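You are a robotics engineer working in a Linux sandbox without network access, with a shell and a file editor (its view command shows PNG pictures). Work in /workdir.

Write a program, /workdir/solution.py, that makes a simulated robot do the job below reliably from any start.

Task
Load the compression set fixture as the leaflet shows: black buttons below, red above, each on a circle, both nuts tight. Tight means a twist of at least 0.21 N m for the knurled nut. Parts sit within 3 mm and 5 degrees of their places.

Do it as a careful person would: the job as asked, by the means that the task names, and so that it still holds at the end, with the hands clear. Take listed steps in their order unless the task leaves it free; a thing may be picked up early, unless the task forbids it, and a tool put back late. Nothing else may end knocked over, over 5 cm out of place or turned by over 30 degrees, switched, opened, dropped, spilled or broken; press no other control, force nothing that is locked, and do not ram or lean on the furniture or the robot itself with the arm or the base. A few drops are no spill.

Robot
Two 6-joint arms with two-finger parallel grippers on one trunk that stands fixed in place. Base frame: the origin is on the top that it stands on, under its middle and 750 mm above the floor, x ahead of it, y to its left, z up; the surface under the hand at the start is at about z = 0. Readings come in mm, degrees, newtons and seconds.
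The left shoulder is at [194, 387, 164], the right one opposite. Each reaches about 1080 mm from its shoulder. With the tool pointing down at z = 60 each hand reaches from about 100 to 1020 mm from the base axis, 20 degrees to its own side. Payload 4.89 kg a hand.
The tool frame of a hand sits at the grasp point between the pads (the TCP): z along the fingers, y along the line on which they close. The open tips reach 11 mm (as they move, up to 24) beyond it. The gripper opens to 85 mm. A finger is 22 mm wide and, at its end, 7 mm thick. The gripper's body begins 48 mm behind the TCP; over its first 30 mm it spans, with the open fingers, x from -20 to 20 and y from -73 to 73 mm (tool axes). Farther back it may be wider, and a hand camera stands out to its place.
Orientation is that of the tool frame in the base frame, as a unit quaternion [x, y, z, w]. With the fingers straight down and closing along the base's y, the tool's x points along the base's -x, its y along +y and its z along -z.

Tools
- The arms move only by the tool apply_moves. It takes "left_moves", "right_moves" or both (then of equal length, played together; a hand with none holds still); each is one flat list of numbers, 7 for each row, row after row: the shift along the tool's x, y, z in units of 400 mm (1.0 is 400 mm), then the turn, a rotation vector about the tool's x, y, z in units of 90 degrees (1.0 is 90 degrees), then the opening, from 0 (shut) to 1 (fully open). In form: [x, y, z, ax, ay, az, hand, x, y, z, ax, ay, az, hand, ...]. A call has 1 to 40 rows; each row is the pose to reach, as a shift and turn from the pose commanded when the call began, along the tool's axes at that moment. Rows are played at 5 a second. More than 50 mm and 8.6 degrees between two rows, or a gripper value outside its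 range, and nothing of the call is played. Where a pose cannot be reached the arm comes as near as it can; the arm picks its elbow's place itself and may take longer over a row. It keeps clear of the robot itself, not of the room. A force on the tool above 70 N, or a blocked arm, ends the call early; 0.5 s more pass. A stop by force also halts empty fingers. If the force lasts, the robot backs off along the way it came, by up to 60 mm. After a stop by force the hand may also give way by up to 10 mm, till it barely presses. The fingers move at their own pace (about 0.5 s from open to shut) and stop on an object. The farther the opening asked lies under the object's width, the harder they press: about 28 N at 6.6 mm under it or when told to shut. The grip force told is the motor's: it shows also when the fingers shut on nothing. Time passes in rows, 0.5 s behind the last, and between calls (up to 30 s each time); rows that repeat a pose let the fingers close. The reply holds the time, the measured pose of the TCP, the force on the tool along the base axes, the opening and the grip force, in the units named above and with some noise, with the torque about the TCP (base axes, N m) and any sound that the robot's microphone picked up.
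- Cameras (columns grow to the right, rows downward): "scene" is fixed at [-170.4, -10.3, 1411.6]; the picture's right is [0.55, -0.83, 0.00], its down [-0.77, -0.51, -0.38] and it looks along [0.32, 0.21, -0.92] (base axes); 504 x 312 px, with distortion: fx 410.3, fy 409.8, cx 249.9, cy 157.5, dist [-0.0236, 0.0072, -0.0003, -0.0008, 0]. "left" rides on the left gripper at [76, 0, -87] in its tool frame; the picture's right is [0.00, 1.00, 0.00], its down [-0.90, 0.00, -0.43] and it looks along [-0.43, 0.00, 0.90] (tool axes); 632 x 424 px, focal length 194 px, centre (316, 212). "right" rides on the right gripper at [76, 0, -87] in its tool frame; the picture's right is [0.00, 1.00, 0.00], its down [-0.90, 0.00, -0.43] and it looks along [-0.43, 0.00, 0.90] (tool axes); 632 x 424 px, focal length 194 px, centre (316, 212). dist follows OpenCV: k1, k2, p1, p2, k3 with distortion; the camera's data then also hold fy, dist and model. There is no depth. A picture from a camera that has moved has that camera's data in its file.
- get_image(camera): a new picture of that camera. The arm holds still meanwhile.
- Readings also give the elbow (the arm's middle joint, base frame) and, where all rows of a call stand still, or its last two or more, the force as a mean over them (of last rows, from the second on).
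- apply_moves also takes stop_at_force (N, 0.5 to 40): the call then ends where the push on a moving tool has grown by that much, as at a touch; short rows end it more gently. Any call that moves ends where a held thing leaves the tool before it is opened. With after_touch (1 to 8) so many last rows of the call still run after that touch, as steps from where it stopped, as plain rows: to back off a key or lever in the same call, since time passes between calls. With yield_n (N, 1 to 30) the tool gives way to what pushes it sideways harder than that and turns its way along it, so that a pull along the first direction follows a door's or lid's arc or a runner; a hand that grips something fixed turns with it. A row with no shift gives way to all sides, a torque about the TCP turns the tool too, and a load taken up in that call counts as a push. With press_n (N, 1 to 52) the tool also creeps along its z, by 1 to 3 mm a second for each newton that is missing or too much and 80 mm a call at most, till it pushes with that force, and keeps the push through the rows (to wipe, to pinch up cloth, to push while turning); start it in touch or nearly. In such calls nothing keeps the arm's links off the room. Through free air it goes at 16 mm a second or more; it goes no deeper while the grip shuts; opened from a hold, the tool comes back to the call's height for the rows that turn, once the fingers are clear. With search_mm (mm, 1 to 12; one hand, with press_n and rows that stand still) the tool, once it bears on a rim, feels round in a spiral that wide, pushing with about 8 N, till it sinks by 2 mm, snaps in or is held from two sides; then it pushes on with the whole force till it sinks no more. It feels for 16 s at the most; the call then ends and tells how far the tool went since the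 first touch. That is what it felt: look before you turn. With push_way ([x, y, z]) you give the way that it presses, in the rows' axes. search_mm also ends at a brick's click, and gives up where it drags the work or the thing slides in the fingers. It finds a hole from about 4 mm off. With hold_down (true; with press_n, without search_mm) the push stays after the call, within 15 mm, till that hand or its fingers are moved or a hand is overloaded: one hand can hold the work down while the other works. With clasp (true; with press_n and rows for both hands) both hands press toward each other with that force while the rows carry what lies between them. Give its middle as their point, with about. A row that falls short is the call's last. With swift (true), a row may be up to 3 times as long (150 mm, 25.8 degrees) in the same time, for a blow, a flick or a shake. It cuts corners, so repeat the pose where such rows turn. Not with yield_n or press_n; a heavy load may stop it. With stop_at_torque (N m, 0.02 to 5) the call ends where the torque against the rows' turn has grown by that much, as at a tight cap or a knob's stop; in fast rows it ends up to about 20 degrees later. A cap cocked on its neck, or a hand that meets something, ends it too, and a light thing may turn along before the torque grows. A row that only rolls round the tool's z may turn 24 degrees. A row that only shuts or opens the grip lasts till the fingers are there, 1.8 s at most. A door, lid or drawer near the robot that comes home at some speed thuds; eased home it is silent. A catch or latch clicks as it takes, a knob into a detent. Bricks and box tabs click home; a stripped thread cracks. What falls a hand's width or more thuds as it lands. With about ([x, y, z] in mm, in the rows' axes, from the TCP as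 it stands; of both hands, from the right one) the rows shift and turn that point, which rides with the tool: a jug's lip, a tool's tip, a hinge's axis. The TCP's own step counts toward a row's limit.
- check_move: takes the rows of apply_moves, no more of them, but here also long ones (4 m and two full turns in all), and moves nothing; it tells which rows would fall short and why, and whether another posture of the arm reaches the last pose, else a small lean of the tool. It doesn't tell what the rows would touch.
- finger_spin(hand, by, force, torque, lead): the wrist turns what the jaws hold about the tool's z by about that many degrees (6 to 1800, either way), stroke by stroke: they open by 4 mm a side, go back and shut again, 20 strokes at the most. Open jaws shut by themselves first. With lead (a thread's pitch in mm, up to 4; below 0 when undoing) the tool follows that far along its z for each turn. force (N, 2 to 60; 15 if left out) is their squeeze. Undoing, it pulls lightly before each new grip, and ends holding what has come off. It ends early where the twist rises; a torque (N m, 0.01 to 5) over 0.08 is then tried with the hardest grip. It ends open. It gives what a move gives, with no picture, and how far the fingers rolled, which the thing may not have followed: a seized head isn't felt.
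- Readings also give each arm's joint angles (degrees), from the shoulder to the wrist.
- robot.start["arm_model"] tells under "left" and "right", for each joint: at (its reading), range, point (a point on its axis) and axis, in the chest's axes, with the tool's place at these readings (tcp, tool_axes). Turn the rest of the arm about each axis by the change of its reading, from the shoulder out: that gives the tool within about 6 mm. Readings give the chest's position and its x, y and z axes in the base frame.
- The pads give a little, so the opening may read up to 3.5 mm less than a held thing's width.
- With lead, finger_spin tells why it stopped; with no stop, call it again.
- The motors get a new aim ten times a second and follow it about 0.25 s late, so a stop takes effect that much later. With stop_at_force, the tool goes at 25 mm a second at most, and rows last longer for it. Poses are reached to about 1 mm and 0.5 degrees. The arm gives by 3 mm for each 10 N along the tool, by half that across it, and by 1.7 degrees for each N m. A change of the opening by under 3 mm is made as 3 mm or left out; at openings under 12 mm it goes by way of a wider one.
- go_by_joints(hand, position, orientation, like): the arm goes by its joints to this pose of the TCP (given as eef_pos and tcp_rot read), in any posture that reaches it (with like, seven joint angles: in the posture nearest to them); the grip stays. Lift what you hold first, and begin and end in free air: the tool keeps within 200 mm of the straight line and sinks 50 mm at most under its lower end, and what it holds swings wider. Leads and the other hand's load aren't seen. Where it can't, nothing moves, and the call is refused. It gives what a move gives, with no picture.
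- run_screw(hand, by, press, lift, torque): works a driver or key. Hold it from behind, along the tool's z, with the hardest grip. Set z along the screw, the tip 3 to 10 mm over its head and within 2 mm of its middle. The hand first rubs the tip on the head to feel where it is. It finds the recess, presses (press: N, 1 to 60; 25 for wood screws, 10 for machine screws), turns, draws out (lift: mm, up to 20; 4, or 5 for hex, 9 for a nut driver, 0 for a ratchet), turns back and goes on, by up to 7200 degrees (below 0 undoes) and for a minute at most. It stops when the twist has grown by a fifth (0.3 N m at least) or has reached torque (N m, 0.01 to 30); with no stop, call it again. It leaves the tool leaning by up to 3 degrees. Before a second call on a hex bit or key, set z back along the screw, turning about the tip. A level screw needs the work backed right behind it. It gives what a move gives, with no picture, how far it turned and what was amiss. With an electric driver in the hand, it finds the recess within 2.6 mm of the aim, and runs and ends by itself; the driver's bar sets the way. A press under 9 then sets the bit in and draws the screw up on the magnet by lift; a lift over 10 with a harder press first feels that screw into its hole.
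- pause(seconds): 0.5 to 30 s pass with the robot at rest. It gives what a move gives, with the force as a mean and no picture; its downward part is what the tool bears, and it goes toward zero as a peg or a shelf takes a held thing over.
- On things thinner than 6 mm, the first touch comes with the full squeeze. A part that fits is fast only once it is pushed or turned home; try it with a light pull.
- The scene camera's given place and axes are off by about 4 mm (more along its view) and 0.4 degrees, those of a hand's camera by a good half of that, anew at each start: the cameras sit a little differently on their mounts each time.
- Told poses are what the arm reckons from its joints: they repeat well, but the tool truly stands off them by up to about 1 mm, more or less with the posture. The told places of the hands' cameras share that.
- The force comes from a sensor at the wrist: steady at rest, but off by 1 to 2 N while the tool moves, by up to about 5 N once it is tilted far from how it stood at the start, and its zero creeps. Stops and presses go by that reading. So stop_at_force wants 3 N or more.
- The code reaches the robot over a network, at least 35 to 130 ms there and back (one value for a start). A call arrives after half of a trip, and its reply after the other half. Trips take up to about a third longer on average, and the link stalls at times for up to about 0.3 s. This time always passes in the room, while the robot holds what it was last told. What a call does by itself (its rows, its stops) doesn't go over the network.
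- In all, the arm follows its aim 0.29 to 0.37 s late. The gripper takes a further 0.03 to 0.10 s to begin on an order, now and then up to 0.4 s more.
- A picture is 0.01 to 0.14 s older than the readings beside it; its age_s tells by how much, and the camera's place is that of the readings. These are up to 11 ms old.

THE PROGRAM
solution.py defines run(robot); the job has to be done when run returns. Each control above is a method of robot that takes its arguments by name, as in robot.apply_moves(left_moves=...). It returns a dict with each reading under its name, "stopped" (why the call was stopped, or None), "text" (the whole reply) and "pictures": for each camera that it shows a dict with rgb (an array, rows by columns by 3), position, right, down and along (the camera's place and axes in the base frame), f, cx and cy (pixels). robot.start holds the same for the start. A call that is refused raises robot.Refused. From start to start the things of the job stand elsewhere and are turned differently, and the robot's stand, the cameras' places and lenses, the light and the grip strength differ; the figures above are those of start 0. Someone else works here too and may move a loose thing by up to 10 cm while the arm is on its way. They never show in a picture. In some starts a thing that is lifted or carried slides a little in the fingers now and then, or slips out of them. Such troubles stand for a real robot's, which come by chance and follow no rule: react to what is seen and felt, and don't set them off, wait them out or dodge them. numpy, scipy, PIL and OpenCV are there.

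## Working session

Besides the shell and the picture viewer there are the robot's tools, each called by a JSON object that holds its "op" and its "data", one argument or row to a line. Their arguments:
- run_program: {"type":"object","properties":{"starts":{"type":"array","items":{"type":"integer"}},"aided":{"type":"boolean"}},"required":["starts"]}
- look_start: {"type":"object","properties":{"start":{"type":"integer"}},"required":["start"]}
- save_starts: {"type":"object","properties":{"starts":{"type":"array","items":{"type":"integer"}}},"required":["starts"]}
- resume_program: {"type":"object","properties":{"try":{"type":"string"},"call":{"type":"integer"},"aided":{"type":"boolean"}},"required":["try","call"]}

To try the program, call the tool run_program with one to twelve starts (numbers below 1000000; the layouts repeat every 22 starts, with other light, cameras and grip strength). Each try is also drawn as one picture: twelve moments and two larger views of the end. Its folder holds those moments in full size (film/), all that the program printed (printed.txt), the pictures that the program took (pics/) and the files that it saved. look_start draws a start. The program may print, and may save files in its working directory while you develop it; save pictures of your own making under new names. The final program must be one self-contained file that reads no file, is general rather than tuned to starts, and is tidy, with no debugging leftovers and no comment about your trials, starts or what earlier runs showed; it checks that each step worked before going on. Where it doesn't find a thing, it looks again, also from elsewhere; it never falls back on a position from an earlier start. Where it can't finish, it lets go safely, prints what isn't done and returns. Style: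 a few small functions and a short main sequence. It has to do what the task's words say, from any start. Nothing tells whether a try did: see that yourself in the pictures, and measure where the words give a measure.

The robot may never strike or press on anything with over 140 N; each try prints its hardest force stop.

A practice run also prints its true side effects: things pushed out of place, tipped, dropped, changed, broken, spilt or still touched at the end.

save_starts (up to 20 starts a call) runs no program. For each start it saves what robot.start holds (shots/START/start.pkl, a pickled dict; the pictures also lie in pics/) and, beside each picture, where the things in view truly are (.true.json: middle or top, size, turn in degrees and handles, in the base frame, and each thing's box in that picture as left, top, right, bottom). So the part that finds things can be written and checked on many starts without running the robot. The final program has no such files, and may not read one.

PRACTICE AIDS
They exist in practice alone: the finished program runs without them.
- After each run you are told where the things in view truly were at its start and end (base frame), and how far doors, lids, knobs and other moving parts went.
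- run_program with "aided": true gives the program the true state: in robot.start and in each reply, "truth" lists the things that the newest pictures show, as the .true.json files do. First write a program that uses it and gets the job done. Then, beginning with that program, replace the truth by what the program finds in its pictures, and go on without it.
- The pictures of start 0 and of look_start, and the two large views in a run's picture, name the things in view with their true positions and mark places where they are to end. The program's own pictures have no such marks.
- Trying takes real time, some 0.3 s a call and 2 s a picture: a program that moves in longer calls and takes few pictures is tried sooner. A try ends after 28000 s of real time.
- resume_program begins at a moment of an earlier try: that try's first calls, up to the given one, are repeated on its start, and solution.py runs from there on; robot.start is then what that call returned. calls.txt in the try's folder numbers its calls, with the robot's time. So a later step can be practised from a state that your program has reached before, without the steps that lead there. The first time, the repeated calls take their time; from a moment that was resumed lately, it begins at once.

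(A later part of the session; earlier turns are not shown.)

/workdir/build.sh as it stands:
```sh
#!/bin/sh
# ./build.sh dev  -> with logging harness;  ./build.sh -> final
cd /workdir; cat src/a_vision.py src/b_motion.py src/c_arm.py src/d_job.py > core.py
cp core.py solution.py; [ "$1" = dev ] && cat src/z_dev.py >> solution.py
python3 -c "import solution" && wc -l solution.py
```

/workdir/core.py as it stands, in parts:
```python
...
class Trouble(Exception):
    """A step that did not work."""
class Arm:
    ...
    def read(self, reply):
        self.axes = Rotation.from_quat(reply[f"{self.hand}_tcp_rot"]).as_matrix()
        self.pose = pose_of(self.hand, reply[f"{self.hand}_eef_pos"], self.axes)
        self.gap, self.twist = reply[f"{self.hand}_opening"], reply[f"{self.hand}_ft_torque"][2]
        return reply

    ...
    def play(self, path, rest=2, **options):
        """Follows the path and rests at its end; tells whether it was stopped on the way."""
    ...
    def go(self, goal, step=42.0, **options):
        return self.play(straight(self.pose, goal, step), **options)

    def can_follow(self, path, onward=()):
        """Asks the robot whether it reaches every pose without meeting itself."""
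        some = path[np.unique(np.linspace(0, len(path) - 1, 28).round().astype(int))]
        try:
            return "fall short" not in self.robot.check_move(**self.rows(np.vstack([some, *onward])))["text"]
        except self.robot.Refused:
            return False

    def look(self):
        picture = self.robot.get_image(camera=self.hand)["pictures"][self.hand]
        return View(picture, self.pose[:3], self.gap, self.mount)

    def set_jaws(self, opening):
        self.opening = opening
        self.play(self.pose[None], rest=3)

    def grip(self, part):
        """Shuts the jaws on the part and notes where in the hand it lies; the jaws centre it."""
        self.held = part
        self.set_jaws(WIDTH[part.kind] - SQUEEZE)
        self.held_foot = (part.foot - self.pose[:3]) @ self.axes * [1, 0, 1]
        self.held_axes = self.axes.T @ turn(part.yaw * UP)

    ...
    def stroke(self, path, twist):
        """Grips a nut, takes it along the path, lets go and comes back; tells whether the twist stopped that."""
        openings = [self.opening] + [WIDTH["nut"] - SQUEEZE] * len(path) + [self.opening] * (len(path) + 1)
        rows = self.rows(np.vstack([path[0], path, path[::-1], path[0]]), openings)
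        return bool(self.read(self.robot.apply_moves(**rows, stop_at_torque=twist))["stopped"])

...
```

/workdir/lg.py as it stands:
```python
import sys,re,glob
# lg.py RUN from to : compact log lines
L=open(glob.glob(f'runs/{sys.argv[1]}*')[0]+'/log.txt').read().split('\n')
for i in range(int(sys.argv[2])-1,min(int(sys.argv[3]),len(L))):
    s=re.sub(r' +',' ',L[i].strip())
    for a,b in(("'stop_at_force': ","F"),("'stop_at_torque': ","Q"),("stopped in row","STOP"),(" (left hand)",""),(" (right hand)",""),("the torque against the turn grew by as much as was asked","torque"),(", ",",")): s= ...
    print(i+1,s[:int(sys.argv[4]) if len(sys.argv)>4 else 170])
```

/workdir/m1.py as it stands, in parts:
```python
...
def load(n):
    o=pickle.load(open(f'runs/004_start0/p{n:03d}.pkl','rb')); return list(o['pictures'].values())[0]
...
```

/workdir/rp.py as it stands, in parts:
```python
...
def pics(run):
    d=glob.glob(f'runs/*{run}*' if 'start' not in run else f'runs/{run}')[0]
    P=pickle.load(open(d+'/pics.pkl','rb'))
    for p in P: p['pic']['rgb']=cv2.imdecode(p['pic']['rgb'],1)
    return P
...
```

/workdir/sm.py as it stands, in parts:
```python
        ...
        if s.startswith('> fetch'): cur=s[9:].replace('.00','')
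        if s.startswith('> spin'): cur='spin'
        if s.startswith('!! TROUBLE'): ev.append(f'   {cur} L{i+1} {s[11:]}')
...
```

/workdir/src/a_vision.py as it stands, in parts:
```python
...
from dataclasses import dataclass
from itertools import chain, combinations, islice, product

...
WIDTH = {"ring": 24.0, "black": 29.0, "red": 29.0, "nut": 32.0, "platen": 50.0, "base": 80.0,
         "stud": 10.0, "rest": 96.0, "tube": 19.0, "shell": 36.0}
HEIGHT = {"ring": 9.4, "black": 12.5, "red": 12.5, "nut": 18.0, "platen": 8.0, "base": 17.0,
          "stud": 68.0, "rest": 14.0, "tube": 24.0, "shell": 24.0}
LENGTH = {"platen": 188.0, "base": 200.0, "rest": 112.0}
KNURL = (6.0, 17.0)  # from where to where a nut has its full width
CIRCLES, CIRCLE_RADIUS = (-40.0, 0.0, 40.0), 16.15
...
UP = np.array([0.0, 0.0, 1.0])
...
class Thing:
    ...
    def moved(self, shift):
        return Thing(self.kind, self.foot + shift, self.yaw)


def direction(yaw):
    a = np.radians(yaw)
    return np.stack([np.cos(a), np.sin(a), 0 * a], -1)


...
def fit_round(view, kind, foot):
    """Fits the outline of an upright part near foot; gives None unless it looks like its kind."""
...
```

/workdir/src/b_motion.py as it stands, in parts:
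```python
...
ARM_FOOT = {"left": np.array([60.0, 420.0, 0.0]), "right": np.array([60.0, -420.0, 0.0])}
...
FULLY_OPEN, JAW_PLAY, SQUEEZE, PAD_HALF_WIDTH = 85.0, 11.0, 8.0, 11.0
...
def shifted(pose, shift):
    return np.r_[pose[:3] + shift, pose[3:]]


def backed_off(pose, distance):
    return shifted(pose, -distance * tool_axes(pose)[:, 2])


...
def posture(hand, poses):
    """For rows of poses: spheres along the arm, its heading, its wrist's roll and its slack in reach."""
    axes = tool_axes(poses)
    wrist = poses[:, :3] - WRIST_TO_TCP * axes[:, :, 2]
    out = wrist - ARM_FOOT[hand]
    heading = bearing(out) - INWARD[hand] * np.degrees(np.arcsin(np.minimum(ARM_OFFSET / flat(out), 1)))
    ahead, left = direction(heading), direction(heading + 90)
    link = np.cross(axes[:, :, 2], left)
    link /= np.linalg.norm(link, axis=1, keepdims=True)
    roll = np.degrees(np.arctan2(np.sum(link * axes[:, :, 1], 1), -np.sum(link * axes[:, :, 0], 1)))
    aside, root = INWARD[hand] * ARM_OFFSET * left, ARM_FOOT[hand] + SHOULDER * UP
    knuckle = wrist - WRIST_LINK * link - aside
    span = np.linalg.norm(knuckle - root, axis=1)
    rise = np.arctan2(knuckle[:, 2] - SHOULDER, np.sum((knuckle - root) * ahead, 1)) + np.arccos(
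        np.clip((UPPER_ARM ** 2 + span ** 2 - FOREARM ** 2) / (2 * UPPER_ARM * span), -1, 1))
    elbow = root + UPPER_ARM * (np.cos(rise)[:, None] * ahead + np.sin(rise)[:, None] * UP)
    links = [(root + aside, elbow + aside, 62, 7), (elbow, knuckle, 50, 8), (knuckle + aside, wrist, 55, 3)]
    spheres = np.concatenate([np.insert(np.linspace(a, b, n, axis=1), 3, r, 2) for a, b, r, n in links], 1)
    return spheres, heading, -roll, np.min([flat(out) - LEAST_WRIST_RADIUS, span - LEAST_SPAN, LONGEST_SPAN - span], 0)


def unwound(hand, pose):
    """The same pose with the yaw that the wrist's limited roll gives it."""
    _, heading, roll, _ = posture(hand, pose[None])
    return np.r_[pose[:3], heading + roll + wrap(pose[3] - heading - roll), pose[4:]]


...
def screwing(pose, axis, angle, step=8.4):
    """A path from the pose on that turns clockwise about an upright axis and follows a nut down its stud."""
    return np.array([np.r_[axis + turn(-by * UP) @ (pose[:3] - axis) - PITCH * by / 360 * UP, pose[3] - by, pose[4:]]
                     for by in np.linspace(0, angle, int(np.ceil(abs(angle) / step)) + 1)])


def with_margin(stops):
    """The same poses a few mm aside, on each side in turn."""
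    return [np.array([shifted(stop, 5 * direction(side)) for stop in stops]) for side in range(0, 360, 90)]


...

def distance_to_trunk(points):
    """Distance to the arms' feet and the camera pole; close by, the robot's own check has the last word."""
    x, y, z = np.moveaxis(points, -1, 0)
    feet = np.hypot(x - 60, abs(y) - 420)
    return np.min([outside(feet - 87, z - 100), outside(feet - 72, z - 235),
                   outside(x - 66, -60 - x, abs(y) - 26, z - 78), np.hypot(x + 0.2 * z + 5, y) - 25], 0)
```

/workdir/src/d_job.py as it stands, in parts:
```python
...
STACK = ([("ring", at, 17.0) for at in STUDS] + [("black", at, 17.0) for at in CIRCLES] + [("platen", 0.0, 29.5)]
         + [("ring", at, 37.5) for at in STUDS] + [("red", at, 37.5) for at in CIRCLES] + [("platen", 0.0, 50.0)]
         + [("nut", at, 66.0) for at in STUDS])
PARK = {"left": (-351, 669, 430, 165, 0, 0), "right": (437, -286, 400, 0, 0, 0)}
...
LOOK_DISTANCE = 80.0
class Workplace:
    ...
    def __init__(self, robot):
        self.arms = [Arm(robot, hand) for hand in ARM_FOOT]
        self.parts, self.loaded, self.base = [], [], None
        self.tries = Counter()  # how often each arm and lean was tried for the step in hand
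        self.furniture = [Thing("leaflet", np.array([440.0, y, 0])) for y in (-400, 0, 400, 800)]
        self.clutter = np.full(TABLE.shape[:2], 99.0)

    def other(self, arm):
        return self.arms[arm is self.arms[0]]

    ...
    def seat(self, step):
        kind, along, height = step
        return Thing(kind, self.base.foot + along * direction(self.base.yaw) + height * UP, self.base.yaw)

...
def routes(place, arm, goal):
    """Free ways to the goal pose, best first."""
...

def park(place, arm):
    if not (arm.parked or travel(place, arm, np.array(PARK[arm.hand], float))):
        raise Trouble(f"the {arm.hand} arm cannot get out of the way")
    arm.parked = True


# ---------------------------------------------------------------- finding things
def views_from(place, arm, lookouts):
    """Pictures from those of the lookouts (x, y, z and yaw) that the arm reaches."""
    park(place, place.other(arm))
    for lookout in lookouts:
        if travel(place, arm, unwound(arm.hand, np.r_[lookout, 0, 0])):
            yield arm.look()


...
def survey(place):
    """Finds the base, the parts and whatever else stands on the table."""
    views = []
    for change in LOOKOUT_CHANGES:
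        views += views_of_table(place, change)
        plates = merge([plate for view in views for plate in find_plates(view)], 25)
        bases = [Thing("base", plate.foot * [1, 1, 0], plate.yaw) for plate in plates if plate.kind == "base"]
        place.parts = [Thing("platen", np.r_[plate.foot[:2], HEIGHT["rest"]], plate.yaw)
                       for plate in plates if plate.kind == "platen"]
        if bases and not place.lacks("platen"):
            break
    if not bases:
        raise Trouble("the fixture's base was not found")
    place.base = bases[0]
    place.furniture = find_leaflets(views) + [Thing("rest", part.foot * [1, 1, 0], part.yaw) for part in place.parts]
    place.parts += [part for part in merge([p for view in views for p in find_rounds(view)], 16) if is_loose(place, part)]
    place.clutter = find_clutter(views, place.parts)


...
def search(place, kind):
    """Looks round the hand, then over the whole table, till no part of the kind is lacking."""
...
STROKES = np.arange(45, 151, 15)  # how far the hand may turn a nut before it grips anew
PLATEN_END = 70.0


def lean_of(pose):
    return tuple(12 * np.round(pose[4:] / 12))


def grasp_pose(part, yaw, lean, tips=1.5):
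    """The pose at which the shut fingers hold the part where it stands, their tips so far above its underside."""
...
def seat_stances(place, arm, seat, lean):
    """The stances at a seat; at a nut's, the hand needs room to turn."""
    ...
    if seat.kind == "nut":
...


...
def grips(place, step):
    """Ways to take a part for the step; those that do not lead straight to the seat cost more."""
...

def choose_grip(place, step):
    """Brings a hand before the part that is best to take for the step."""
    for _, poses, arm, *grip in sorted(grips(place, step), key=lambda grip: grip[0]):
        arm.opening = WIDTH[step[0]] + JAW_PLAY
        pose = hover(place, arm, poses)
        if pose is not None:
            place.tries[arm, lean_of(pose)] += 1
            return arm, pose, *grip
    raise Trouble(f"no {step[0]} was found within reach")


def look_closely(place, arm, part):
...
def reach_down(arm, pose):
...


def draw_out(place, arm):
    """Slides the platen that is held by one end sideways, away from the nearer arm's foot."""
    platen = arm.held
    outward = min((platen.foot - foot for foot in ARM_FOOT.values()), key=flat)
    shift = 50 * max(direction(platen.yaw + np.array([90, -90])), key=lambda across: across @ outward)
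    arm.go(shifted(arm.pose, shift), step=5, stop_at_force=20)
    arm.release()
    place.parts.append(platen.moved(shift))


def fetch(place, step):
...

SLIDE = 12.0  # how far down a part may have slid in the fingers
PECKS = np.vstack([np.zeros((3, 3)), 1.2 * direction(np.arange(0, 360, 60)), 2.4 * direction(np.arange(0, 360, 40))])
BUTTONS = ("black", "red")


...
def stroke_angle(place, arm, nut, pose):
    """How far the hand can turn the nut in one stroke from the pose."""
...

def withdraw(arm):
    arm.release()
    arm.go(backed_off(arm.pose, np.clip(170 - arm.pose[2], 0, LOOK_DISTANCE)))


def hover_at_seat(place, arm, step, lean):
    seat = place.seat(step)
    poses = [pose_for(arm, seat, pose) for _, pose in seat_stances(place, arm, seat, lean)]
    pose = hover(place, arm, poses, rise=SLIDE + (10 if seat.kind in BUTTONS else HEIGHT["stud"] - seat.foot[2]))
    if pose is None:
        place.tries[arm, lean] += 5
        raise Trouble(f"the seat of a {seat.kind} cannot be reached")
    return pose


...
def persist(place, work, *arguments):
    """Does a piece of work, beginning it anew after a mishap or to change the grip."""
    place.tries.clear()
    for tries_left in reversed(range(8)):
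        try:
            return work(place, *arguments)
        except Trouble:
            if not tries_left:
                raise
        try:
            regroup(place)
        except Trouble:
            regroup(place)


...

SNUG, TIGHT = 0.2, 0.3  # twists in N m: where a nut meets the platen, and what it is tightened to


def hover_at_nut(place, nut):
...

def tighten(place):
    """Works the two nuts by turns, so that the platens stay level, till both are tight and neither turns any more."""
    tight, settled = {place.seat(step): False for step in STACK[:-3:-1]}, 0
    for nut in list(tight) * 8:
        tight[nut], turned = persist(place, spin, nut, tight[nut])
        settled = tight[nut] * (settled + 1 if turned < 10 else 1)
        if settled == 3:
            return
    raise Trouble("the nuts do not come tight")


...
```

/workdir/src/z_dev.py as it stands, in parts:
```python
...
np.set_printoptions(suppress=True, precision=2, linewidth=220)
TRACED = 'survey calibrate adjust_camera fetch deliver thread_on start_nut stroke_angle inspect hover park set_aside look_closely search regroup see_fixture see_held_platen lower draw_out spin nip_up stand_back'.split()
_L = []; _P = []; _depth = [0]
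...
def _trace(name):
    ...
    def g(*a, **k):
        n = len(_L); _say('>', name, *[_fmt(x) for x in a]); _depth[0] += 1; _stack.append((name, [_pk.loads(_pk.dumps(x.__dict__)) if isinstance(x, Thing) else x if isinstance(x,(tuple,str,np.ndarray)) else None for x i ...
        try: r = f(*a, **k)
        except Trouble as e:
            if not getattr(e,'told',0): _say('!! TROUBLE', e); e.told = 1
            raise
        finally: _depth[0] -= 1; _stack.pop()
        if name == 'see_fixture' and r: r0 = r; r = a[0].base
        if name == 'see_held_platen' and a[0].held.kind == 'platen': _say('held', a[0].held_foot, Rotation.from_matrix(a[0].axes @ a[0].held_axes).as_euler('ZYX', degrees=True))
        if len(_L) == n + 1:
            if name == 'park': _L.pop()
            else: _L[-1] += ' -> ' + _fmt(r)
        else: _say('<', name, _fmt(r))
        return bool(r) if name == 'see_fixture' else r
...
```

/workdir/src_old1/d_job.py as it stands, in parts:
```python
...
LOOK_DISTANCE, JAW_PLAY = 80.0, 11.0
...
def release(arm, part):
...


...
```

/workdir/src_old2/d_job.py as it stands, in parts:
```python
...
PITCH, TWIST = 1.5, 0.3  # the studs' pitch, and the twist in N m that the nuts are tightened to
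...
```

View /workdir/v/a.png

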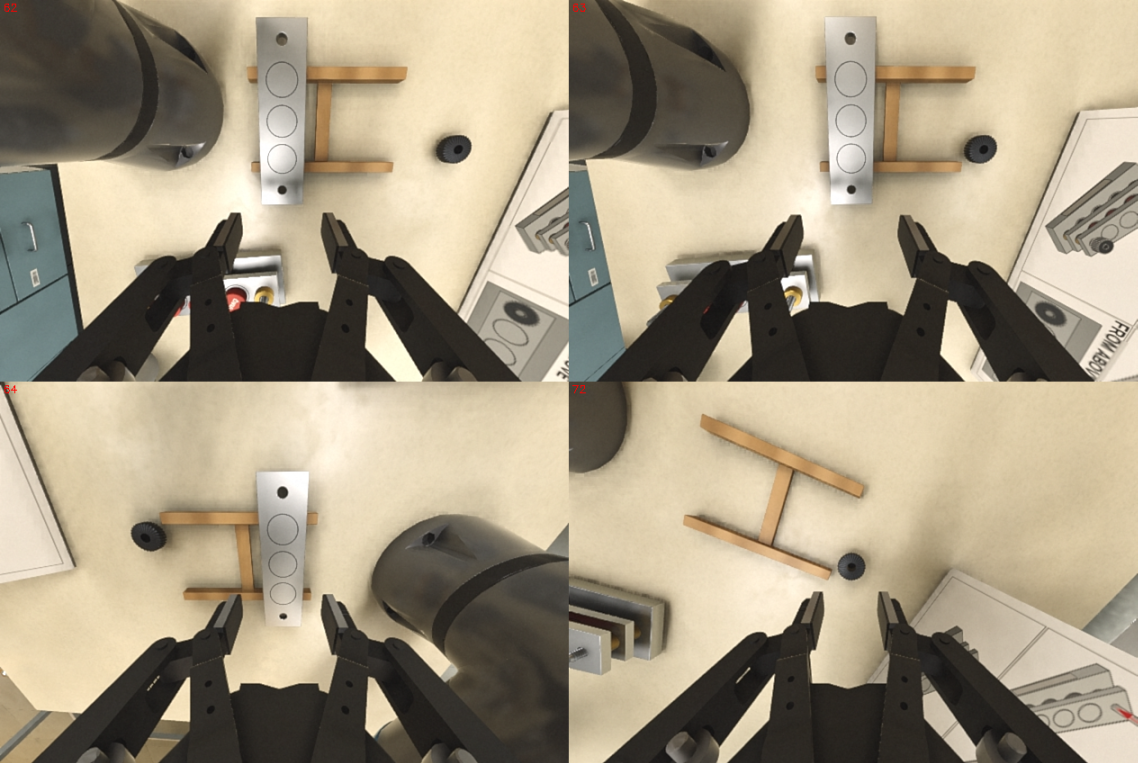

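```bash
cd /workdir; cat > ed.py <<'E'
A,B,C,D,Z=['src/'+n+'.py' for n in('a_vision','b_motion','c_arm','d_job','z_dev')]
def sub(f,a,b):
    s=open(f).read(); assert s.count(a)==1,(f,a,s.count(a)); open(f,'w').write(s.replace(a,b))
def fn(f,name,new):
    """replace a top-level function"""
    import re
    s=open(f).read(); m=re.search(r'^def %s\(.*?\n(?=\n\n\S|\Z)'%name,s,re.S|re.M); assert m,name
    open(f,'w').write(s[:m.start()]+new.strip('\n')+'\n'+s[m.end():])
E
python3 - <<'E'
from ed import *
sub(B,'''    links = [(root + aside, elbow + aside, 62, 7), (elbow, knuckle, 50, 8), (knuckle + aside, wrist, 55, 3)]
''','''    links = [(root + aside, elbow + aside, 62, 7), (root + aside, root + aside, 88, 1),
             (elbow, knuckle, 50, 8), (knuckle + aside, wrist, 55, 3)]
''')
fn(D,'travel','''
def way(place, arm, goal, onward=()):
    """The best path to the goal from which the arm can also go onward, if there is one."""
    return next((path for path in routes(place, arm, goal)[:3] if arm.can_follow(path, onward)), None)


def follow(place, arm, path):
    """Takes the arm along the path; where it meets something, it backs off."""
    arm.parked, behind = False, np.vstack([arm.pose, arm.pose, path[:-2]])
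    if arm.play(path):
        place.bumps += 1
        arm.go(behind[np.linalg.norm(path - arm.pose, axis=1).argmin()])
    if np.linalg.norm(arm.pose[:3] - path[-1, :3]) > 8:
        raise Trouble("the arm was stopped on its way")


def travel(place, arm, goal):
    """Takes the arm to the goal, and tells whether there was a way."""
    path = way(place, arm, goal)
    if path is not None:
        follow(place, arm, path)
    return path is not None
''')
fn(D,'park','''
def park(place, arm):
    """Takes the arm out of the other one's way, and tells whether it could."""
    arm.parked = arm.parked or travel(place, arm, np.array(PARK[arm.hand], float))
    return arm.parked
''')
sub(D,'''    park(place, place.other(arm))
    for lookout in lookouts:
        if travel(place, arm, unwound(arm.hand, np.r_[lookout, 0, 0])):
''','''    for lookout in lookouts:
        if park(place, place.other(arm)) and travel(place, arm, unwound(arm.hand, np.r_[lookout, 0, 0])):
''')
sub(D,'''        self.parts, self.loaded, self.base = [], [], None
''','''        self.parts, self.loaded, self.base, self.bumps = [], [], None, 0
''')
sub(D,'''    place.base = bases[0]
''','''    place.base = bases[0]
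    if direction(place.base.yaw) @ from_nearer_foot(place.base) > 0:
        place.base.yaw += 180  # the stud by the robot comes last, as an arm's shoulder may not pass over its nut
''')
sub(B,'''def distance_to_trunk(points):
''','''def from_nearer_foot(thing):
    return min((thing.foot - foot for foot in ARM_FOOT.values()), key=flat)


def distance_to_trunk(points):
''')
fn(D,'hover','''
def approach(place, arm, poses, rise):
    """The first of the poses that the arm reaches from rise above, and the path to a look's distance before it."""
    for pose in poses if park(place, place.other(arm)) else []:
        start = backed_off(pose, LOOK_DISTANCE)
        onward = with_margin([start, shifted(pose, rise * UP), shifted(pose, -3 * UP)])
        path = [] if np.abs(start - arm.pose).max() < 5 else way(place, arm, start, onward)
        if path is not None:
            return pose, path
    return None, []


def hover(place, arm, poses, rise=0.0):
    """Takes the arm to a look's distance before one of the poses; gives that pose, or None."""
    pose, path = approach(place, arm, poses, rise)
    if len(path):
        follow(place, arm, path)
    return pose


def rise_over(seat):
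    """From how far above its seat a part is lowered."""
    return SLIDE + (10 if seat.kind in BUTTONS else HEIGHT["stud"] - seat.foot[2])


def reaches(place, seat, arm, lean):
    return approach(place, arm, [pose for _, pose in seat_stances(place, arm, seat, lean)], rise_over(seat))[0] is not None
''')
fn(D,'choose_grip','''
def choose_grip(place, step):
    """Brings a hand before the part that is best to take for the step."""
    reaches_seat = cache(partial(reaches, place, place.seat(step)))
    for _, poses, arm, part, off_centre, direct in sorted(grips(place, step), key=lambda grip: grip[0]):
        arm.opening, lean = WIDTH[part.kind] + JAW_PLAY, lean_of(poses[0])
        if (not direct or reaches_seat(arm, lean)) and (pose := hover(place, arm, poses)) is not None:
            place.tries[arm, lean] += 1
            return arm, pose, part, off_centre, direct
    raise Trouble(f"no {step[0]} was found within reach")
''')
sub(A,'from itertools','from functools import cache, partial\nfrom itertools')
sub(D,'''rise=SLIDE + (10 if seat.kind in BUTTONS else HEIGHT["stud"] - seat.foot[2]))''','''rise_over(seat))''')
sub(D,'''SLIDE = 12.0  # how far down a part may have slid in the fingers
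''','')
sub(D,'''BUTTONS = ("black", "red")
''','')
sub(D,'''PLATEN_END = 70.0
''','''PLATEN_END = 70.0  # where a platen is held to be slid, from its middle
SLIDE = 12.0  # how far down a part may have slid in the fingers
''')
sub(A,'''KNURL = (''','''BUTTONS = ("black", "red")
KNURL = (''')
fn(D,'draw_out','''
def draw_out(place, arm):
    """Slides the platen that is held by one end a little away from the robot; its rest may come along."""
    platen = arm.held
    shift = 28 * max(direction(platen.yaw + np.array([90, -90])), key=lambda across: across @ from_nearer_foot(platen))
    arm.go(shifted(arm.pose, shift), step=5, stop_at_force=20)
    arm.release()
    place.parts.append(platen.moved(shift))
    place.furniture += [thing.moved(shift) for thing in place.furniture if thing.kind == "rest"]
''')
sub(D,'''            if not tries_left:
''','''            if not tries_left or place.bumps > 1:
''')
sub(D,'''SNUG, TIGHT = 0.2, 0.3  # twists in N m: where a nut meets the platen, and what it is tightened to
''','''SNUG, TIGHT, FIRM = 0.2, 0.25, 0.35  # twists in N m: what ends a stroke, what counts as tight, what is aimed at
NUT_SEATED, NUT_NEARLY_SEATED = 57.5, 58.7  # heights of a nut's underside
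''')
fn(D,'nip_up','''
def run_down(arm, nut, pose, angle):
    """Turns the nut down till it is nearly seated, and from there on by a little; gives the hand's new pose."""
    for _ in range(int(max((nut.foot[2] - NUT_NEARLY_SEATED) / PITCH * 360, STROKES[-1]) // angle)):
        if arm.stroke(screwing(pose, nut.foot, angle), SNUG):
            arm.release()
            break
        sink = min(PITCH * angle / 360, nut.foot[2] - NUT_SEATED) * UP
        pose, nut.foot = shifted(pose, -sink), nut.foot - sink
    arm.go(pose)


def nip_up(arm, nut):
    """Turns the nut in small steps till the twist is firm or the fingers slide; gives the highest twist."""
    at_rest, highest = arm.twist, 0
    arm.set_jaws(WIDTH["nut"] - SQUEEZE)
    for step in screwing(arm.pose, nut.foot, 30, 3)[1:]:
        arm.go(step)
        highest = max(highest, arm.twist - at_rest)
        if highest > FIRM:
            break
    return highest
'''.replace("; gives the hand's new pose",""))
fn(D,'spin','''
def work_nut(place, nut, was_tight):
    """Turns a nut on, and tells whether it is tight."""
    arm, pose = hover_at_nut(place, nut)
    nut.foot = (fit_round(arm.look(), "nut", nut.foot) or nut).foot
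    pose = grasp_pose(nut, pose[3], lean_of(pose), tips=5)
    angle = stroke_angle(place, arm, nut, pose)
    reach_down(arm, pose)
    if not was_tight:
        run_down(arm, nut, pose, angle)
    twist = nip_up(arm, nut)
    withdraw(arm)
    return twist > TIGHT
''')
fn(D,'tighten','''
def tighten(place):
    """Works the two nuts by turns, so that the platens stay level, till each was found tight twice running."""
    tight = [False, False]
    for nut in [place.seat(step) for step in STACK[:-3:-1]] * 10:
        tight.append(persist(place, work_nut, nut, tight[-2]))
        if all(tight[-4:]):
            return
    raise Trouble("the nuts do not come tight")
''')
sub(D,'''    withdraw(arm)
    park(place, arm)
''','''    withdraw(arm)
    if not park(place, arm):
        travel(place, arm, shifted(arm.pose, [40, 0, 100]))
''')
sub(Z,'draw_out spin nip_up','draw_out reaches work_nut run_down nip_up')
sub(Z,"if name == 'park': _L.pop()","if name == 'park' and r: _L.pop()")
sub('sm.py',"""if s.startswith('> spin'): cur='spin'""","""if s.startswith('> work_nut'): cur='spin'""")
sub('sm.py',"""        m=re.search(r'< spin \\((\\w+),(\\S+)\\)',s)
        if m: sp.append(f"{float(m[2]):.0f}{'T' if m[1]=='True' else ''}")
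""","""        if s.startswith('< nip_up'): sp.append(s.split()[2])
        if 'torque grew' in s: sp.append('Q')
""")
E
./build.sh dev; python3 t12.py | tail -3; python3 t13.py 1 7 8; grep -n "def working_arm" -A2 src/d_job.py
```

```text
1281 solution.py
19 3.2s {'ring': 4, 'black': 3, 'red': 3, 'nut': 2, 'platen': 2} maxerr 138.9 platen z [np.float64(14.0), np.float64(14.0)] base yaw 90
20 3.2s {'ring': 4, 'black': 3, 'red': 3, 'nut': 2, 'platen': 2} maxerr 137.9 platen z [np.float64(14.0), np.float64(14.0)] base yaw 90
21 3.3s {'ring': 4, 'black': 3, 'red': 3, 'nut': 3, 'platen': 2} maxerr 266.0 platen z [np.float64(14.0), np.float64(14.0)] base yaw 90
1 r:1 r:10 r:1 r:2 r:9 l24:13 r:1 r-12:11 r:1 r:2 r:7 l24:13 r:6 l36:34 [(5, 'r0', 150), (21, 'r0', 60)] 11s
7 l:1 r:1 l:0 r:1 r:1 l12:5 l:0 r:1 l:0 r:1 r-12:19 l12:7 l:5 r:6 [(5, 'l0', 150), (6, 'r0', 150)] 11s
8 r:1 r:1 r:0 r:0 r:2 r:2 r:1 r:2 r:0 r:0 r-12:6 r36:38 r:5 l:7 [(5, 'r0', 150), (5, 'r0', 150)] 11s
29:    def working_arm(self):
30-        return min(self.arms, key=lambda arm: arm.parked)
31-
```

{"op": "run_program", "data": {
  "starts": [45,52,29,25],
  "aided": true
}}

```text
start 45: the program ran to its end; ended at 1711 s after 1132 calls; force stops 0; side effects: none; picture: runs/018_start45/film.png
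truly, at the start (base frame, mm): fixture base middle [211.0, 367.0, 34.0], turned -71.0 degrees; set button middle [216.0, 87.0, 6.0], turned -178.0 degrees; set button middle [556.0, 132.0, 6.0], turned -134.0 degrees; set button middle [335.0, 73.0, 6.0], turned 136.0 degrees; spacer ring middle [456.0, 346.0, 5.0], turned -46.0 degrees; spacer ring middle [450.0, 415.0, 5.0], turned 100.0 degrees; platen middle [214.0, 606.0, 18.0], turned -86.0 degrees; set button middle [331.0, 374.0, 6.0], turned 153.0 degrees; set button middle [114.0, 220.0, 6.0], turned 178.0 degrees; set button middle [401.0, 116.0, 6.0], turned 115.0 degrees; spacer ring middle [384.0, 177.0, 5.0], turned -74.0 degrees; platen middle [310.0, 613.0, 18.0], turned -86.0 degrees; knurled nut middle [399.0, 403.0, 9.0], turned -88.0 degrees; knurled nut middle [434.0, 515.0, 9.0], turned -151.0 degrees; rubber charge middle [380.0, -52.0, 6.0], turned -94.0 degrees; inner tube middle [310.0, -29.0, 12.0], turned -90.0 degrees
truly, at the end (base frame, mm): fixture base middle [211.0, 365.0, 34.0], turned -71.0 degrees; spacer ring middle [234.0, 294.0, 22.0], turned -131.0 degrees; platen middle [211.0, 365.0, 54.0], turned 108.0 degrees; platen middle [210.0, 365.0, 33.0], turned 108.0 degrees; knurled nut middle [235.0, 293.0, 66.0], turned -118.0 degrees; knurled nut middle [186.0, 437.0, 68.0], turned 114.0 degrees; plate rest middle [288.0, 611.0, 7.0], turned -85.0 degrees; guide pin middle [415.0, -226.0, 50.0], turned -90.0 degrees; leaflet middle [606.0, 403.0, 133.0], turned -89.0 degrees; leaflet middle [599.0, -360.0, 133.0], turned -90.0 degrees; core pin middle [415.0, -278.0, 26.0], turned -90.0 degrees; core pin middle [415.0, -330.0, 26.0], turned -90.0 degrees; guide pin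 middle [415.0, -434.0, 50.0], turned -90.0 degrees; core pin middle [415.0, -382.0, 26.0], turned -90.0 degrees; pin block middle [415.0, -330.0, 10.0], turned -90.0 degrees; mould base middle [290.0, -330.0, 12.0], turned -90.0 degrees
loaded 14 sim 1711s calls 1132 pics 102 real 2975s

start 52: the program ran to its end; ended at 1181 s after 700 calls; force stops 0; side effects: none; picture: runs/018_start52/film.png
truly, at the start (base frame, mm): fixture base middle [138.0, 194.0, 34.0], turned 13.0 degrees; set button middle [448.0, 186.0, 6.0], turned -99.0 degrees; set button middle [235.0, 65.0, 6.0], turned -131.0 degrees; set button middle [114.0, 88.0, 6.0], turned 92.0 degrees; spacer ring middle [425.0, 261.0, 5.0], turned 73.0 degrees; spacer ring middle [147.0, 31.0, 5.0], turned 85.0 degrees; platen middle [205.0, 420.0, 18.0], turned -82.0 degrees; set button middle [311.0, 61.0, 6.0], turned 136.0 degrees; set button middle [583.0, 12.0, 6.0], turned 131.0 degrees; set button middle [224.0, -41.0, 6.0], turned -80.0 degrees; spacer ring middle [451.0, 9.0, 5.0], turned 121.0 degrees; spacer ring middle [352.0, 240.0, 5.0], turned 76.0 degrees; platen middle [300.0, 433.0, 18.0], turned -82.0 degrees; knurled nut middle [409.0, 419.0, 9.0], turned 30.0 degrees; knurled nut middle [348.0, 143.0, 9.0], turned 75.0 degrees; leaflet middle [611.0, 268.0, 133.0], turned -90.0 degrees
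truly, at the end (base frame, mm): fixture base middle [138.0, 192.0, 34.0], turned 13.0 degrees; set button middle [138.0, 194.0, 23.0], turned -81.0 degrees; platen middle [138.0, 192.0, 54.0], turned 13.0 degrees; set button middle [178.0, 202.0, 43.0], turned 75.0 degrees; set button middle [114.0, 181.0, 44.0], turned 70.0 degrees; spacer ring middle [212.0, 210.0, 42.0], turned 164.0 degrees; platen middle [139.0, 192.0, 33.0], turned -167.0 degrees; knurled nut middle [64.0, 175.0, 67.0], turned -19.0 degrees; knurled nut middle [212.0, 209.0, 66.0], turned -61.0 degrees; guide pin middle [415.0, -326.0, 50.0], turned -90.0 degrees; core pin middle [415.0, -378.0, 26.0], turned -90.0 degrees; leaflet middle [599.0, -460.0, 133.0], turned -90.0 degrees; rubber charge middle [380.0, -240.0, 6.0], turned -85.0 degrees; core pin middle [415.0, -430.0, 26.0], turned -90.0 degrees; inner tube middle [310.0, -265.0, 12.0], turned -90.0 degrees; pin block middle [415.0, -430.0, 10.0], turned -90.0 degrees
loaded 14 sim 1181s calls 700 pics 92 real 1857s

start 29: the program ran to its end; ended at 1304 s after 714 calls; force stops 0; side effects: none; picture: runs/018_start29/film.png
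truly, at the start (base frame, mm): fixture base middle [306.0, 402.0, 34.0], turned 25.0 degrees; set button middle [579.0, 130.0, 6.0], turned 159.0 degrees; set button middle [199.0, 105.0, 6.0], turned -176.0 degrees; set button middle [341.0, 135.0, 6.0], turned -167.0 degrees; spacer ring middle [575.0, 56.0, 5.0], turned -102.0 degrees; spacer ring middle [356.0, 205.0, 5.0], turned -133.0 degrees; platen middle [254.0, 638.0, 18.0], turned -96.0 degrees; set button middle [396.0, 54.0, 6.0], turned -82.0 degrees; set button middle [148.0, 361.0, 6.0], turned -95.0 degrees; set button middle [291.0, 30.0, 6.0], turned -89.0 degrees; spacer ring middle [448.0, 51.0, 5.0], turned -61.0 degrees; spacer ring middle [200.0, 49.0, 5.0], turned -31.0 degrees; platen middle [350.0, 628.0, 18.0], turned -96.0 degrees; knurled nut middle [421.0, 528.0, 9.0], turned 11.0 degrees; knurled nut middle [266.0, 241.0, 9.0], turned -23.0 degrees; rubber charge middle [380.0, -52.0, 6.0], turned -94.0 degrees
truly, at the end (base frame, mm): fixture base middle [307.0, 401.0, 34.0], turned 25.0 degrees; platen middle [307.0, 401.0, 33.0], turned -155.0 degrees; platen middle [307.0, 401.0, 54.0], turned -155.0 degrees; knurled nut middle [376.0, 433.0, 67.0], turned -98.0 degrees; knurled nut middle [238.0, 369.0, 66.0], turned 13.0 degrees; guide pin middle [415.0, -226.0, 50.0], turned -90.0 degrees; leaflet middle [599.0, -360.0, 133.0], turned -90.0 degrees; core pin middle [415.0, -278.0, 26.0], turned -90.0 degrees; core pin middle [415.0, -330.0, 26.0], turned -90.0 degrees; guide pin middle [415.0, -434.0, 50.0], turned -90.0 degrees; core pin middle [415.0, -382.0, 26.0], turned -90.0 degrees; pin block middle [415.0, -330.0, 10.0], turned -90.0 degrees; mould base middle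 [290.0, -330.0, 12.0], turned -90.0 degrees; rubber charge middle [380.0, -140.0, 6.0], turned -85.0 degrees; inner tube middle [310.0, -165.0, 12.0], turned -90.0 degrees; inner tube middle [310.0, -97.0, 12.0], turned -90.0 degrees
loaded 14 sim 1304s calls 714 pics 90 real 1738s

start 25: the program ran to its end; ended at 1671 s after 946 calls; force stops 0; side effects: none; picture: runs/018_start25/film.png
truly, at the start (base frame, mm): fixture base middle [290.0, 345.0, 34.0], turned -90.0 degrees; set button middle [86.0, 2.0, 6.0], turned -87.0 degrees; set button middle [190.0, 344.0, 6.0], turned -173.0 degrees; set button middle [283.0, 42.0, 6.0], turned -99.0 degrees; spacer ring middle [447.0, 70.0, 5.0], turned 58.0 degrees; spacer ring middle [245.0, 108.0, 5.0], turned 46.0 degrees; platen middle [319.0, 605.0, 18.0], turned -69.0 degrees; set button middle [442.0, 404.0, 6.0], turned 76.0 degrees; set button middle [177.0, 446.0, 6.0], turned -50.0 degrees; set button middle [193.0, 198.0, 6.0], turned -34.0 degrees; spacer ring middle [327.0, 207.0, 5.0], turned -3.0 degrees; spacer ring middle [413.0, 343.0, 5.0], turned 158.0 degrees; platen middle [409.0, 639.0, 18.0], turned -69.0 degrees; knurled nut middle [135.0, 528.0, 9.0], turned 71.0 degrees; knurled nut middle [203.0, 261.0, 9.0], turned -152.0 degrees; rubber charge middle [380.0, -52.0, 6.0], turned -94.0 degrees
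truly, at the end (base frame, mm): fixture base middle [288.0, 345.0, 34.0], turned -91.0 degrees; spacer ring middle [287.0, 269.0, 42.0], turned 12.0 degrees; platen middle [288.0, 345.0, 33.0], turned -91.0 degrees; spacer ring middle [287.0, 269.0, 22.0], turned 83.0 degrees; platen middle [287.0, 344.0, 53.0], turned -90.0 degrees; knurled nut middle [288.0, 421.0, 67.0], turned 30.0 degrees; knurled nut middle [287.0, 269.0, 66.0], turned 17.0 degrees; guide pin middle [415.0, -226.0, 50.0], turned -90.0 degrees; leaflet middle [599.0, -360.0, 133.0], turned -90.0 degrees; core pin middle [415.0, -278.0, 26.0], turned -90.0 degrees; core pin middle [415.0, -330.0, 26.0], turned -90.0 degrees; guide pin middle [415.0, -434.0, 50.0], turned -90.0 degrees; core pin middle [415.0, -382.0, 26.0], turned -90.0 degrees; pin block middle [415.0, -330.0, 10.0], turned -90.0 degrees; mould base middle [290.0, -330.0, 12.0], turned -90.0 degrees; rubber charge middle [380.0, -140.0, 6.0], turned -85.0 degrees
Not finished, with 14 of 14 parts on the fixture: the nuts do not come tight.
loaded 14 sim 1671s calls 946 pics 104 real 3023s
```

```bash
cd /workdir; python3 sm.py 018; cat > tr.py <<'E'
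import pickle,sys,glob,numpy as np
# tr.py RUN : truth of things near the fixture, when they change
P=pickle.load(open(glob.glob(f'runs/{sys.argv[1]}*')[0]+'/pics.pkl','rb')); seen=set()
for i,p in enumerate(P):
    T=p['truth'] or []; b=[t for t in T if t['name']=='fixture base']
    if not b: continue
    c=np.array(b[0]['centre']); a=np.radians(b[0]['yaw']); R=np.array([[np.cos(a),np.sin(a)],[-np.sin(a),np.cos(a)]]); out=[]
    for t in T:
        q=R@(np.array(t['centre'])-c)[:2]
        if t is not b[0] and abs(q[0])<100 and abs(q[1])<40 and t['centre'][2]<85 and (len(sys.argv)<3 or sys.argv[2] in t['name']):
            out.append((t['centre'][2],round(q[0]),f"{t['name'].split()[-1][0]}({q[0]:.0f},{q[1]:.0f},{t['centre'][2]:.0f}{'/'+str(t['tilt']) if t['tilt'] else ''})"))
    s=' '.join(o[2] for o in sorted(out))
    if s not in seen: print(i,'#',p['n'],p['loaded'],c[:2],s)
    seen.add(s)
E
python3 tr.py 018_start52 button
```

```text
== 018_start25 L3 pushes r1 r1 p1 r1 r2 p1 n2 n2 | spins 0.03 0.04 0.03 0.04 0.04 0.19 0.16 0.33 0.25 0.28 0.22 0.33 0.21 0.22 0.26 0.23 0.24 0.29 0.24 0.26 | checks failed 8 | lost fixture 20
== 018_start29 L7 pushes r1 r1 p1 r1 r2 p1 n2 n2 | spins 0.03 Q 0.05 0.05 0.07 0.03 Q 0.05 0.32 Q 0.41 0.37 0.45 | checks failed 15 | lost fixture 8
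   (platen,0,29.50) L272 #186 t304 l4  [256.8, 65..n, tilt: [27.3, 61.2] stopped in row 4 (left hand): the held thing left the tool
   (platen,0,29.50) L273 a platen did not stay in the hand
   (ring,76,37.50) L377 a ring did not stay in the hand
   (ring,76,37.50) L384 > search  ring..
   (ring,76,37.50) L406 #261 t430 r4  [124.1, 21.., tilt: [27.3, 61.2] stopped in row 4 (right hand): the held thing left the tool
   (ring,76,37.50) L407 a ring did not stay in the hand
== 018_start45 L1 pushes r1 r3 p1 r1 r2 p1 n2 n2 | spins Q 0.10 Q 0.06 Q 0.12 0.05 Q 0.08 Q 0.06 Q 0.13 0.05 Q 0.09 Q 0.04 Q 0.21 0.07 Q 0.15 0.25 Q 0.22 0.35 Q 0.35 0.35 0.37 | checks failed 143 | lost fixture 16
   (ring,76,17) L143 a ring did not stay in the hand
   (platen,0,29.50) L384 the seat of a platen cannot be reached
   (ring,76,37.50) L520 the seat of a ring cannot be reached
   (red,40,37.50) L753 the seat of a red cannot be reached
   (platen,0,50) L840 a platen lies too near the robot to be lifted
== 018_start52 L8 pushes r1 r1 p1 r1 r1 p1 n2 n2 | spins 0.05 Q 0.05 0.03 0.04 0.03 0.28 0.28 0.32 0.39 | checks failed 30 | lost fixture 10
   (black,0,17) L180 a black did not stay in the hand
   (platen,0,50) L528 a platen cannot be reached
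   (platen,0,50) L572 a platen lies too near the robot to be lifted
   (platen,0,50) L614 #381 t552 r4  [238.0, 38..06, 0.06] w 42.1 0.0 stopped in row 4 (right hand): the held thing left the tool
   (platen,0,50) L615 a platen did not stay in the hand
0 # 5 0 [138. 194.] 
28 # 122 3 [138. 194.] b(40,1,23)
34 # 157 4 [138. 194.] b(0,0,23) b(40,1,23)
39 # 182 5 [138. 194.] b(-39,-0,23) b(0,0,23) b(40,1,23)
54 # 266 9 [138. 194.] b(-39,-0,23) b(0,0,23) b(40,1,23) b(40,-0,44)
57 # 283 10 [138. 194.] b(-39,-0,23) b(0,0,23) b(40,1,23) b(0,0,44) b(40,-0,44)
62 # 310 11 [138. 194.] b(-39,-0,23) b(0,0,23) b(40,1,23) b(-39,-0,44) b(0,0,44) b(40,-0,44)
84 # 503 14 [138. 194.] b(-39,-0,23) b(0,0,23) b(40,1,23) b(-39,-1,44) b(0,0,44) b(40,-0,44)
85 # 532 14 [138. 194.] b(-39,-0,23) b(0,0,23) b(40,-0,23) b(-39,-1,44) b(-0,-1,44) b(40,-1,44)
87 # 586 14 [138. 193.] b(-39,-0,23) b(0,1,23) b(40,1,23) b(-39,-0,44) b(0,0,44) b(40,-0,44)
89 # 634 14 [138. 193.] b(-39,-0,23) b(0,1,23) b(40,-0,23) b(1,-0,43) b(40,-0,43) b(-35,-2,44)
90 # 658 14 [138. 193.] b(-41,1,23) b(0,1,23) b(40,-1,23) b(8,-3,43) b(40,-0,43) b(-32,-4,44)
91 # 680 14 [138. 192.] b(-42,2,23) b(0,2,23) b(40,-0,23) b(12,-4,43) b(41,1,43) b(-26,-5,44)
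```

```bash
cd /workdir; for r in 018_start25 018_start29 018_start45 017_start30 015_start0 014_start0; do echo $r; python3 tr.py $r button | tail -n 5; done; python3 tr.py 018_start52 | tail -7; grep -n "> work_nut" runs/018_start52/log.txt | tail -5
```

```text
018_start25
99 # 825 14 [288. 345.] b(-35,-2,23) b(-1,0,23) b(40,-1,23) b(-38,3,43) b(0,0,43) b(41,-0,43)
100 # 849 14 [288. 345.] b(-35,-3,23) b(-1,-1,23) b(40,-0,23) b(-38,3,43) b(0,0,43) b(41,1,43)
101 # 871 14 [288. 345.] b(-35,-3,23) b(-1,-1,23) b(39,-0,23) b(-38,4,43) b(-1,-0,43) b(41,1,43)
102 # 899 14 [288. 345.] b(-35,-2,23) b(-1,-1,23) b(39,-0,23) b(-38,5,43) b(-1,-0,43) b(41,-0,43)
103 # 923 14 [288. 345.] b(-36,-1,23) b(-1,-1,23) b(39,-0,23) b(-38,6,43) b(-1,-0,43) b(41,1,43)
018_start29
84 # 579 14 [306. 401.] b(-38,0,23) b(2,0,23) b(40,1,23) b(-38,0,44) b(1,0,44) b(40,1,44)
86 # 632 14 [306. 401.] b(-38,0,23) b(2,0,23) b(40,1,23) b(-38,0,44) b(1,0,44) b(40,0,44)
87 # 660 14 [306. 401.] b(-38,0,23) b(2,-1,23) b(41,1,23) b(-38,0,43) b(1,0,43) b(41,-0,43)
88 # 677 14 [307. 401.] b(-38,0,23) b(1,-0,23) b(40,1,23) b(-38,0,43) b(1,0,43) b(42,-1,43)
89 # 698 14 [307. 401.] b(-38,0,23) b(1,-0,23) b(40,0,23) b(-38,0,43) b(1,0,43) b(42,-1,43)
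018_start45
97 # 1011 14 [210. 365.] b(-1,0,23) b(41,4,23/1) b(40,1,43/1) b(-1,-1,44/1) b(-43,5,45/1)
98 # 1042 14 [211. 365.] b(-1,-1,23) b(41,4,23/1) b(40,-0,43/1) b(-43,4,44/1) b(-2,-2,44/1)
99 # 1066 14 [210. 365.] b(-1,0,23) b(41,5,23/1) b(40,1,43/1) b(-43,5,44/1) b(-1,-1,44/1)
100 # 1087 14 [211. 365.] b(-1,-1,23) b(41,4,23/1) b(40,-1,43/1) b(-43,4,44/1) b(-2,-2,44/1)
101 # 1109 14 [211. 365.] b(-1,-1,23) b(40,4,23/1) b(40,-1,43/1) b(-43,4,44/1) b(-2,-2,44/1)
017_start30
81 # 442 14 [138. 194.] b(-40,0,23) b(1,-0,23) b(40,-1,23) b(-40,0,43) b(-1,0,43) b(39,0,44)
82 # 460 14 [138. 194.] b(-40,0,23) b(1,-0,23) b(40,-1,23) b(40,-0,43/1) b(-40,0,44/1) b(-1,0,44/1)
83 # 496 14 [138. 193.] b(-40,1,23) b(0,0,23/1) b(40,-0,23) b(40,-0,43/1) b(-39,1,44/1) b(0,1,44/1)
84 # 550 14 [138. 193.] b(-40,0,23) b(0,0,23/1) b(39,0,23) b(40,-0,43/1) b(-39,1,44/1) b(0,0,44/1)
85 # 640 14 [138. 193.] b(-40,0,23) b(0,0,23) b(38,-1,23) b(39,0,43/1) b(-39,-0,44/1) b(0,0,44/1)
015_start0
0 # 3 14 [290. 245.] 
014_start0
0 # 3 14 [290. 245.] b(-40,0,23) b(-1,-1,23) b(39,-0,23) b(-40,-1,44) b(0,0,44) b(39,-0,44)
2 # 79 14 [289. 245.] b(-40,1,23) b(-1,0,23) b(39,-0,23) b(-41,0,44) b(0,1,44) b(39,1,44)
3 # 117 14 [289. 245.] b(-40,1,23) b(-1,0,23) b(39,-0,23) b(-41,0,43) b(-1,0,44) b(39,1,44)
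4 # 155 14 [289. 245.] b(-40,0,23) b(-1,0,23) b(39,-0,23) b(-41,0,43) b(-1,0,43) b(39,-0,43)
84 # 503 14 [138. 194.] r(-76,0,22) r(76,-0,22) b(-39,-0,23) b(0,0,23) b(40,1,23) p(0,0,33) r(-76,0,42) r(76,-0,42) b(-39,-1,44) b(0,0,44) b(40,-0,44) p(-0,-1,54) n(-76,-1,68) n(76,-0,74)
85 # 532 14 [138. 194.] r(-76,0,22) r(76,-0,22) b(-39,-0,23) b(0,0,23) b(40,-0,23) p(0,0,33) r(-76,0,42) r(76,-1,42) b(-39,-1,44) b(-0,-1,44) b(40,-1,44) p(-0,-1,54) n(-76,-1,68) n(76,-0,71)
87 # 586 14 [138. 193.] r(-76,1,22) r(76,-0,22) b(-39,-0,23) b(0,1,23) b(40,1,23) p(0,0,33) r(-76,1,42) r(76,-0,42) b(-39,-0,44) b(0,0,44) b(40,-0,44) p(0,0,54) n(76,-0,67) n(-76,0,68)
88 # 610 14 [138. 193.] r(-76,0,22) r(76,-0,22) b(-39,-0,23) b(0,0,23) b(40,1,23) p(0,0,33) r(-76,1,42) r(76,-0,42) b(-39,-0,44) b(0,0,44) b(40,-0,44) p(0,0,54) n(-76,0,67) n(76,-0,67)
89 # 634 14 [138. 193.] r(-76,0,22) r(76,-0,22) b(-39,-0,23) b(0,1,23) b(40,-0,23) p(-0,-1,33) r(-76,0,42) r(76,-0,42) b(1,-0,43) b(40,-0,43) b(-35,-2,44) p(0,0,54) n(76,-0,66) n(-76,0,67)
90 # 658 14 [138. 193.] r(-76,0,22) r(76,-0,22) b(-41,1,23) b(0,1,23) b(40,-1,23) p(-0,-1,33) r(-76,-1,42) r(77,-0,42) b(8,-3,43) b(40,-0,43) b(-32,-4,44) p(0,0,54) n(76,-0,66) n(-76,0,67)
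91 # 680 14 [138. 192.] r(-76,1,22) r(76,1,22) b(-42,2,23) b(0,2,23) b(40,-0,23) p(1,-0,33) r(-76,0,42) r(77,1,42) b(12,-4,43) b(41,1,43) b(-26,-5,44) p(0,0,54) n(76,-0,66) n(-76,0,67)
883:> work_nut  nut[ 64.13 176.44  58.5 ]y-167.1 False
911:> work_nut  nut[211.83 210.95  59.12]y-167.1 False
939:> work_nut  nut[ 63.71 176.77  57.88]y-167.1 False
967:> work_nut  nut[212.03 209.94  58.5 ]y-167.1 True
991:> work_nut  nut[ 63.65 176.27  57.5 ]y-167.1 True
```

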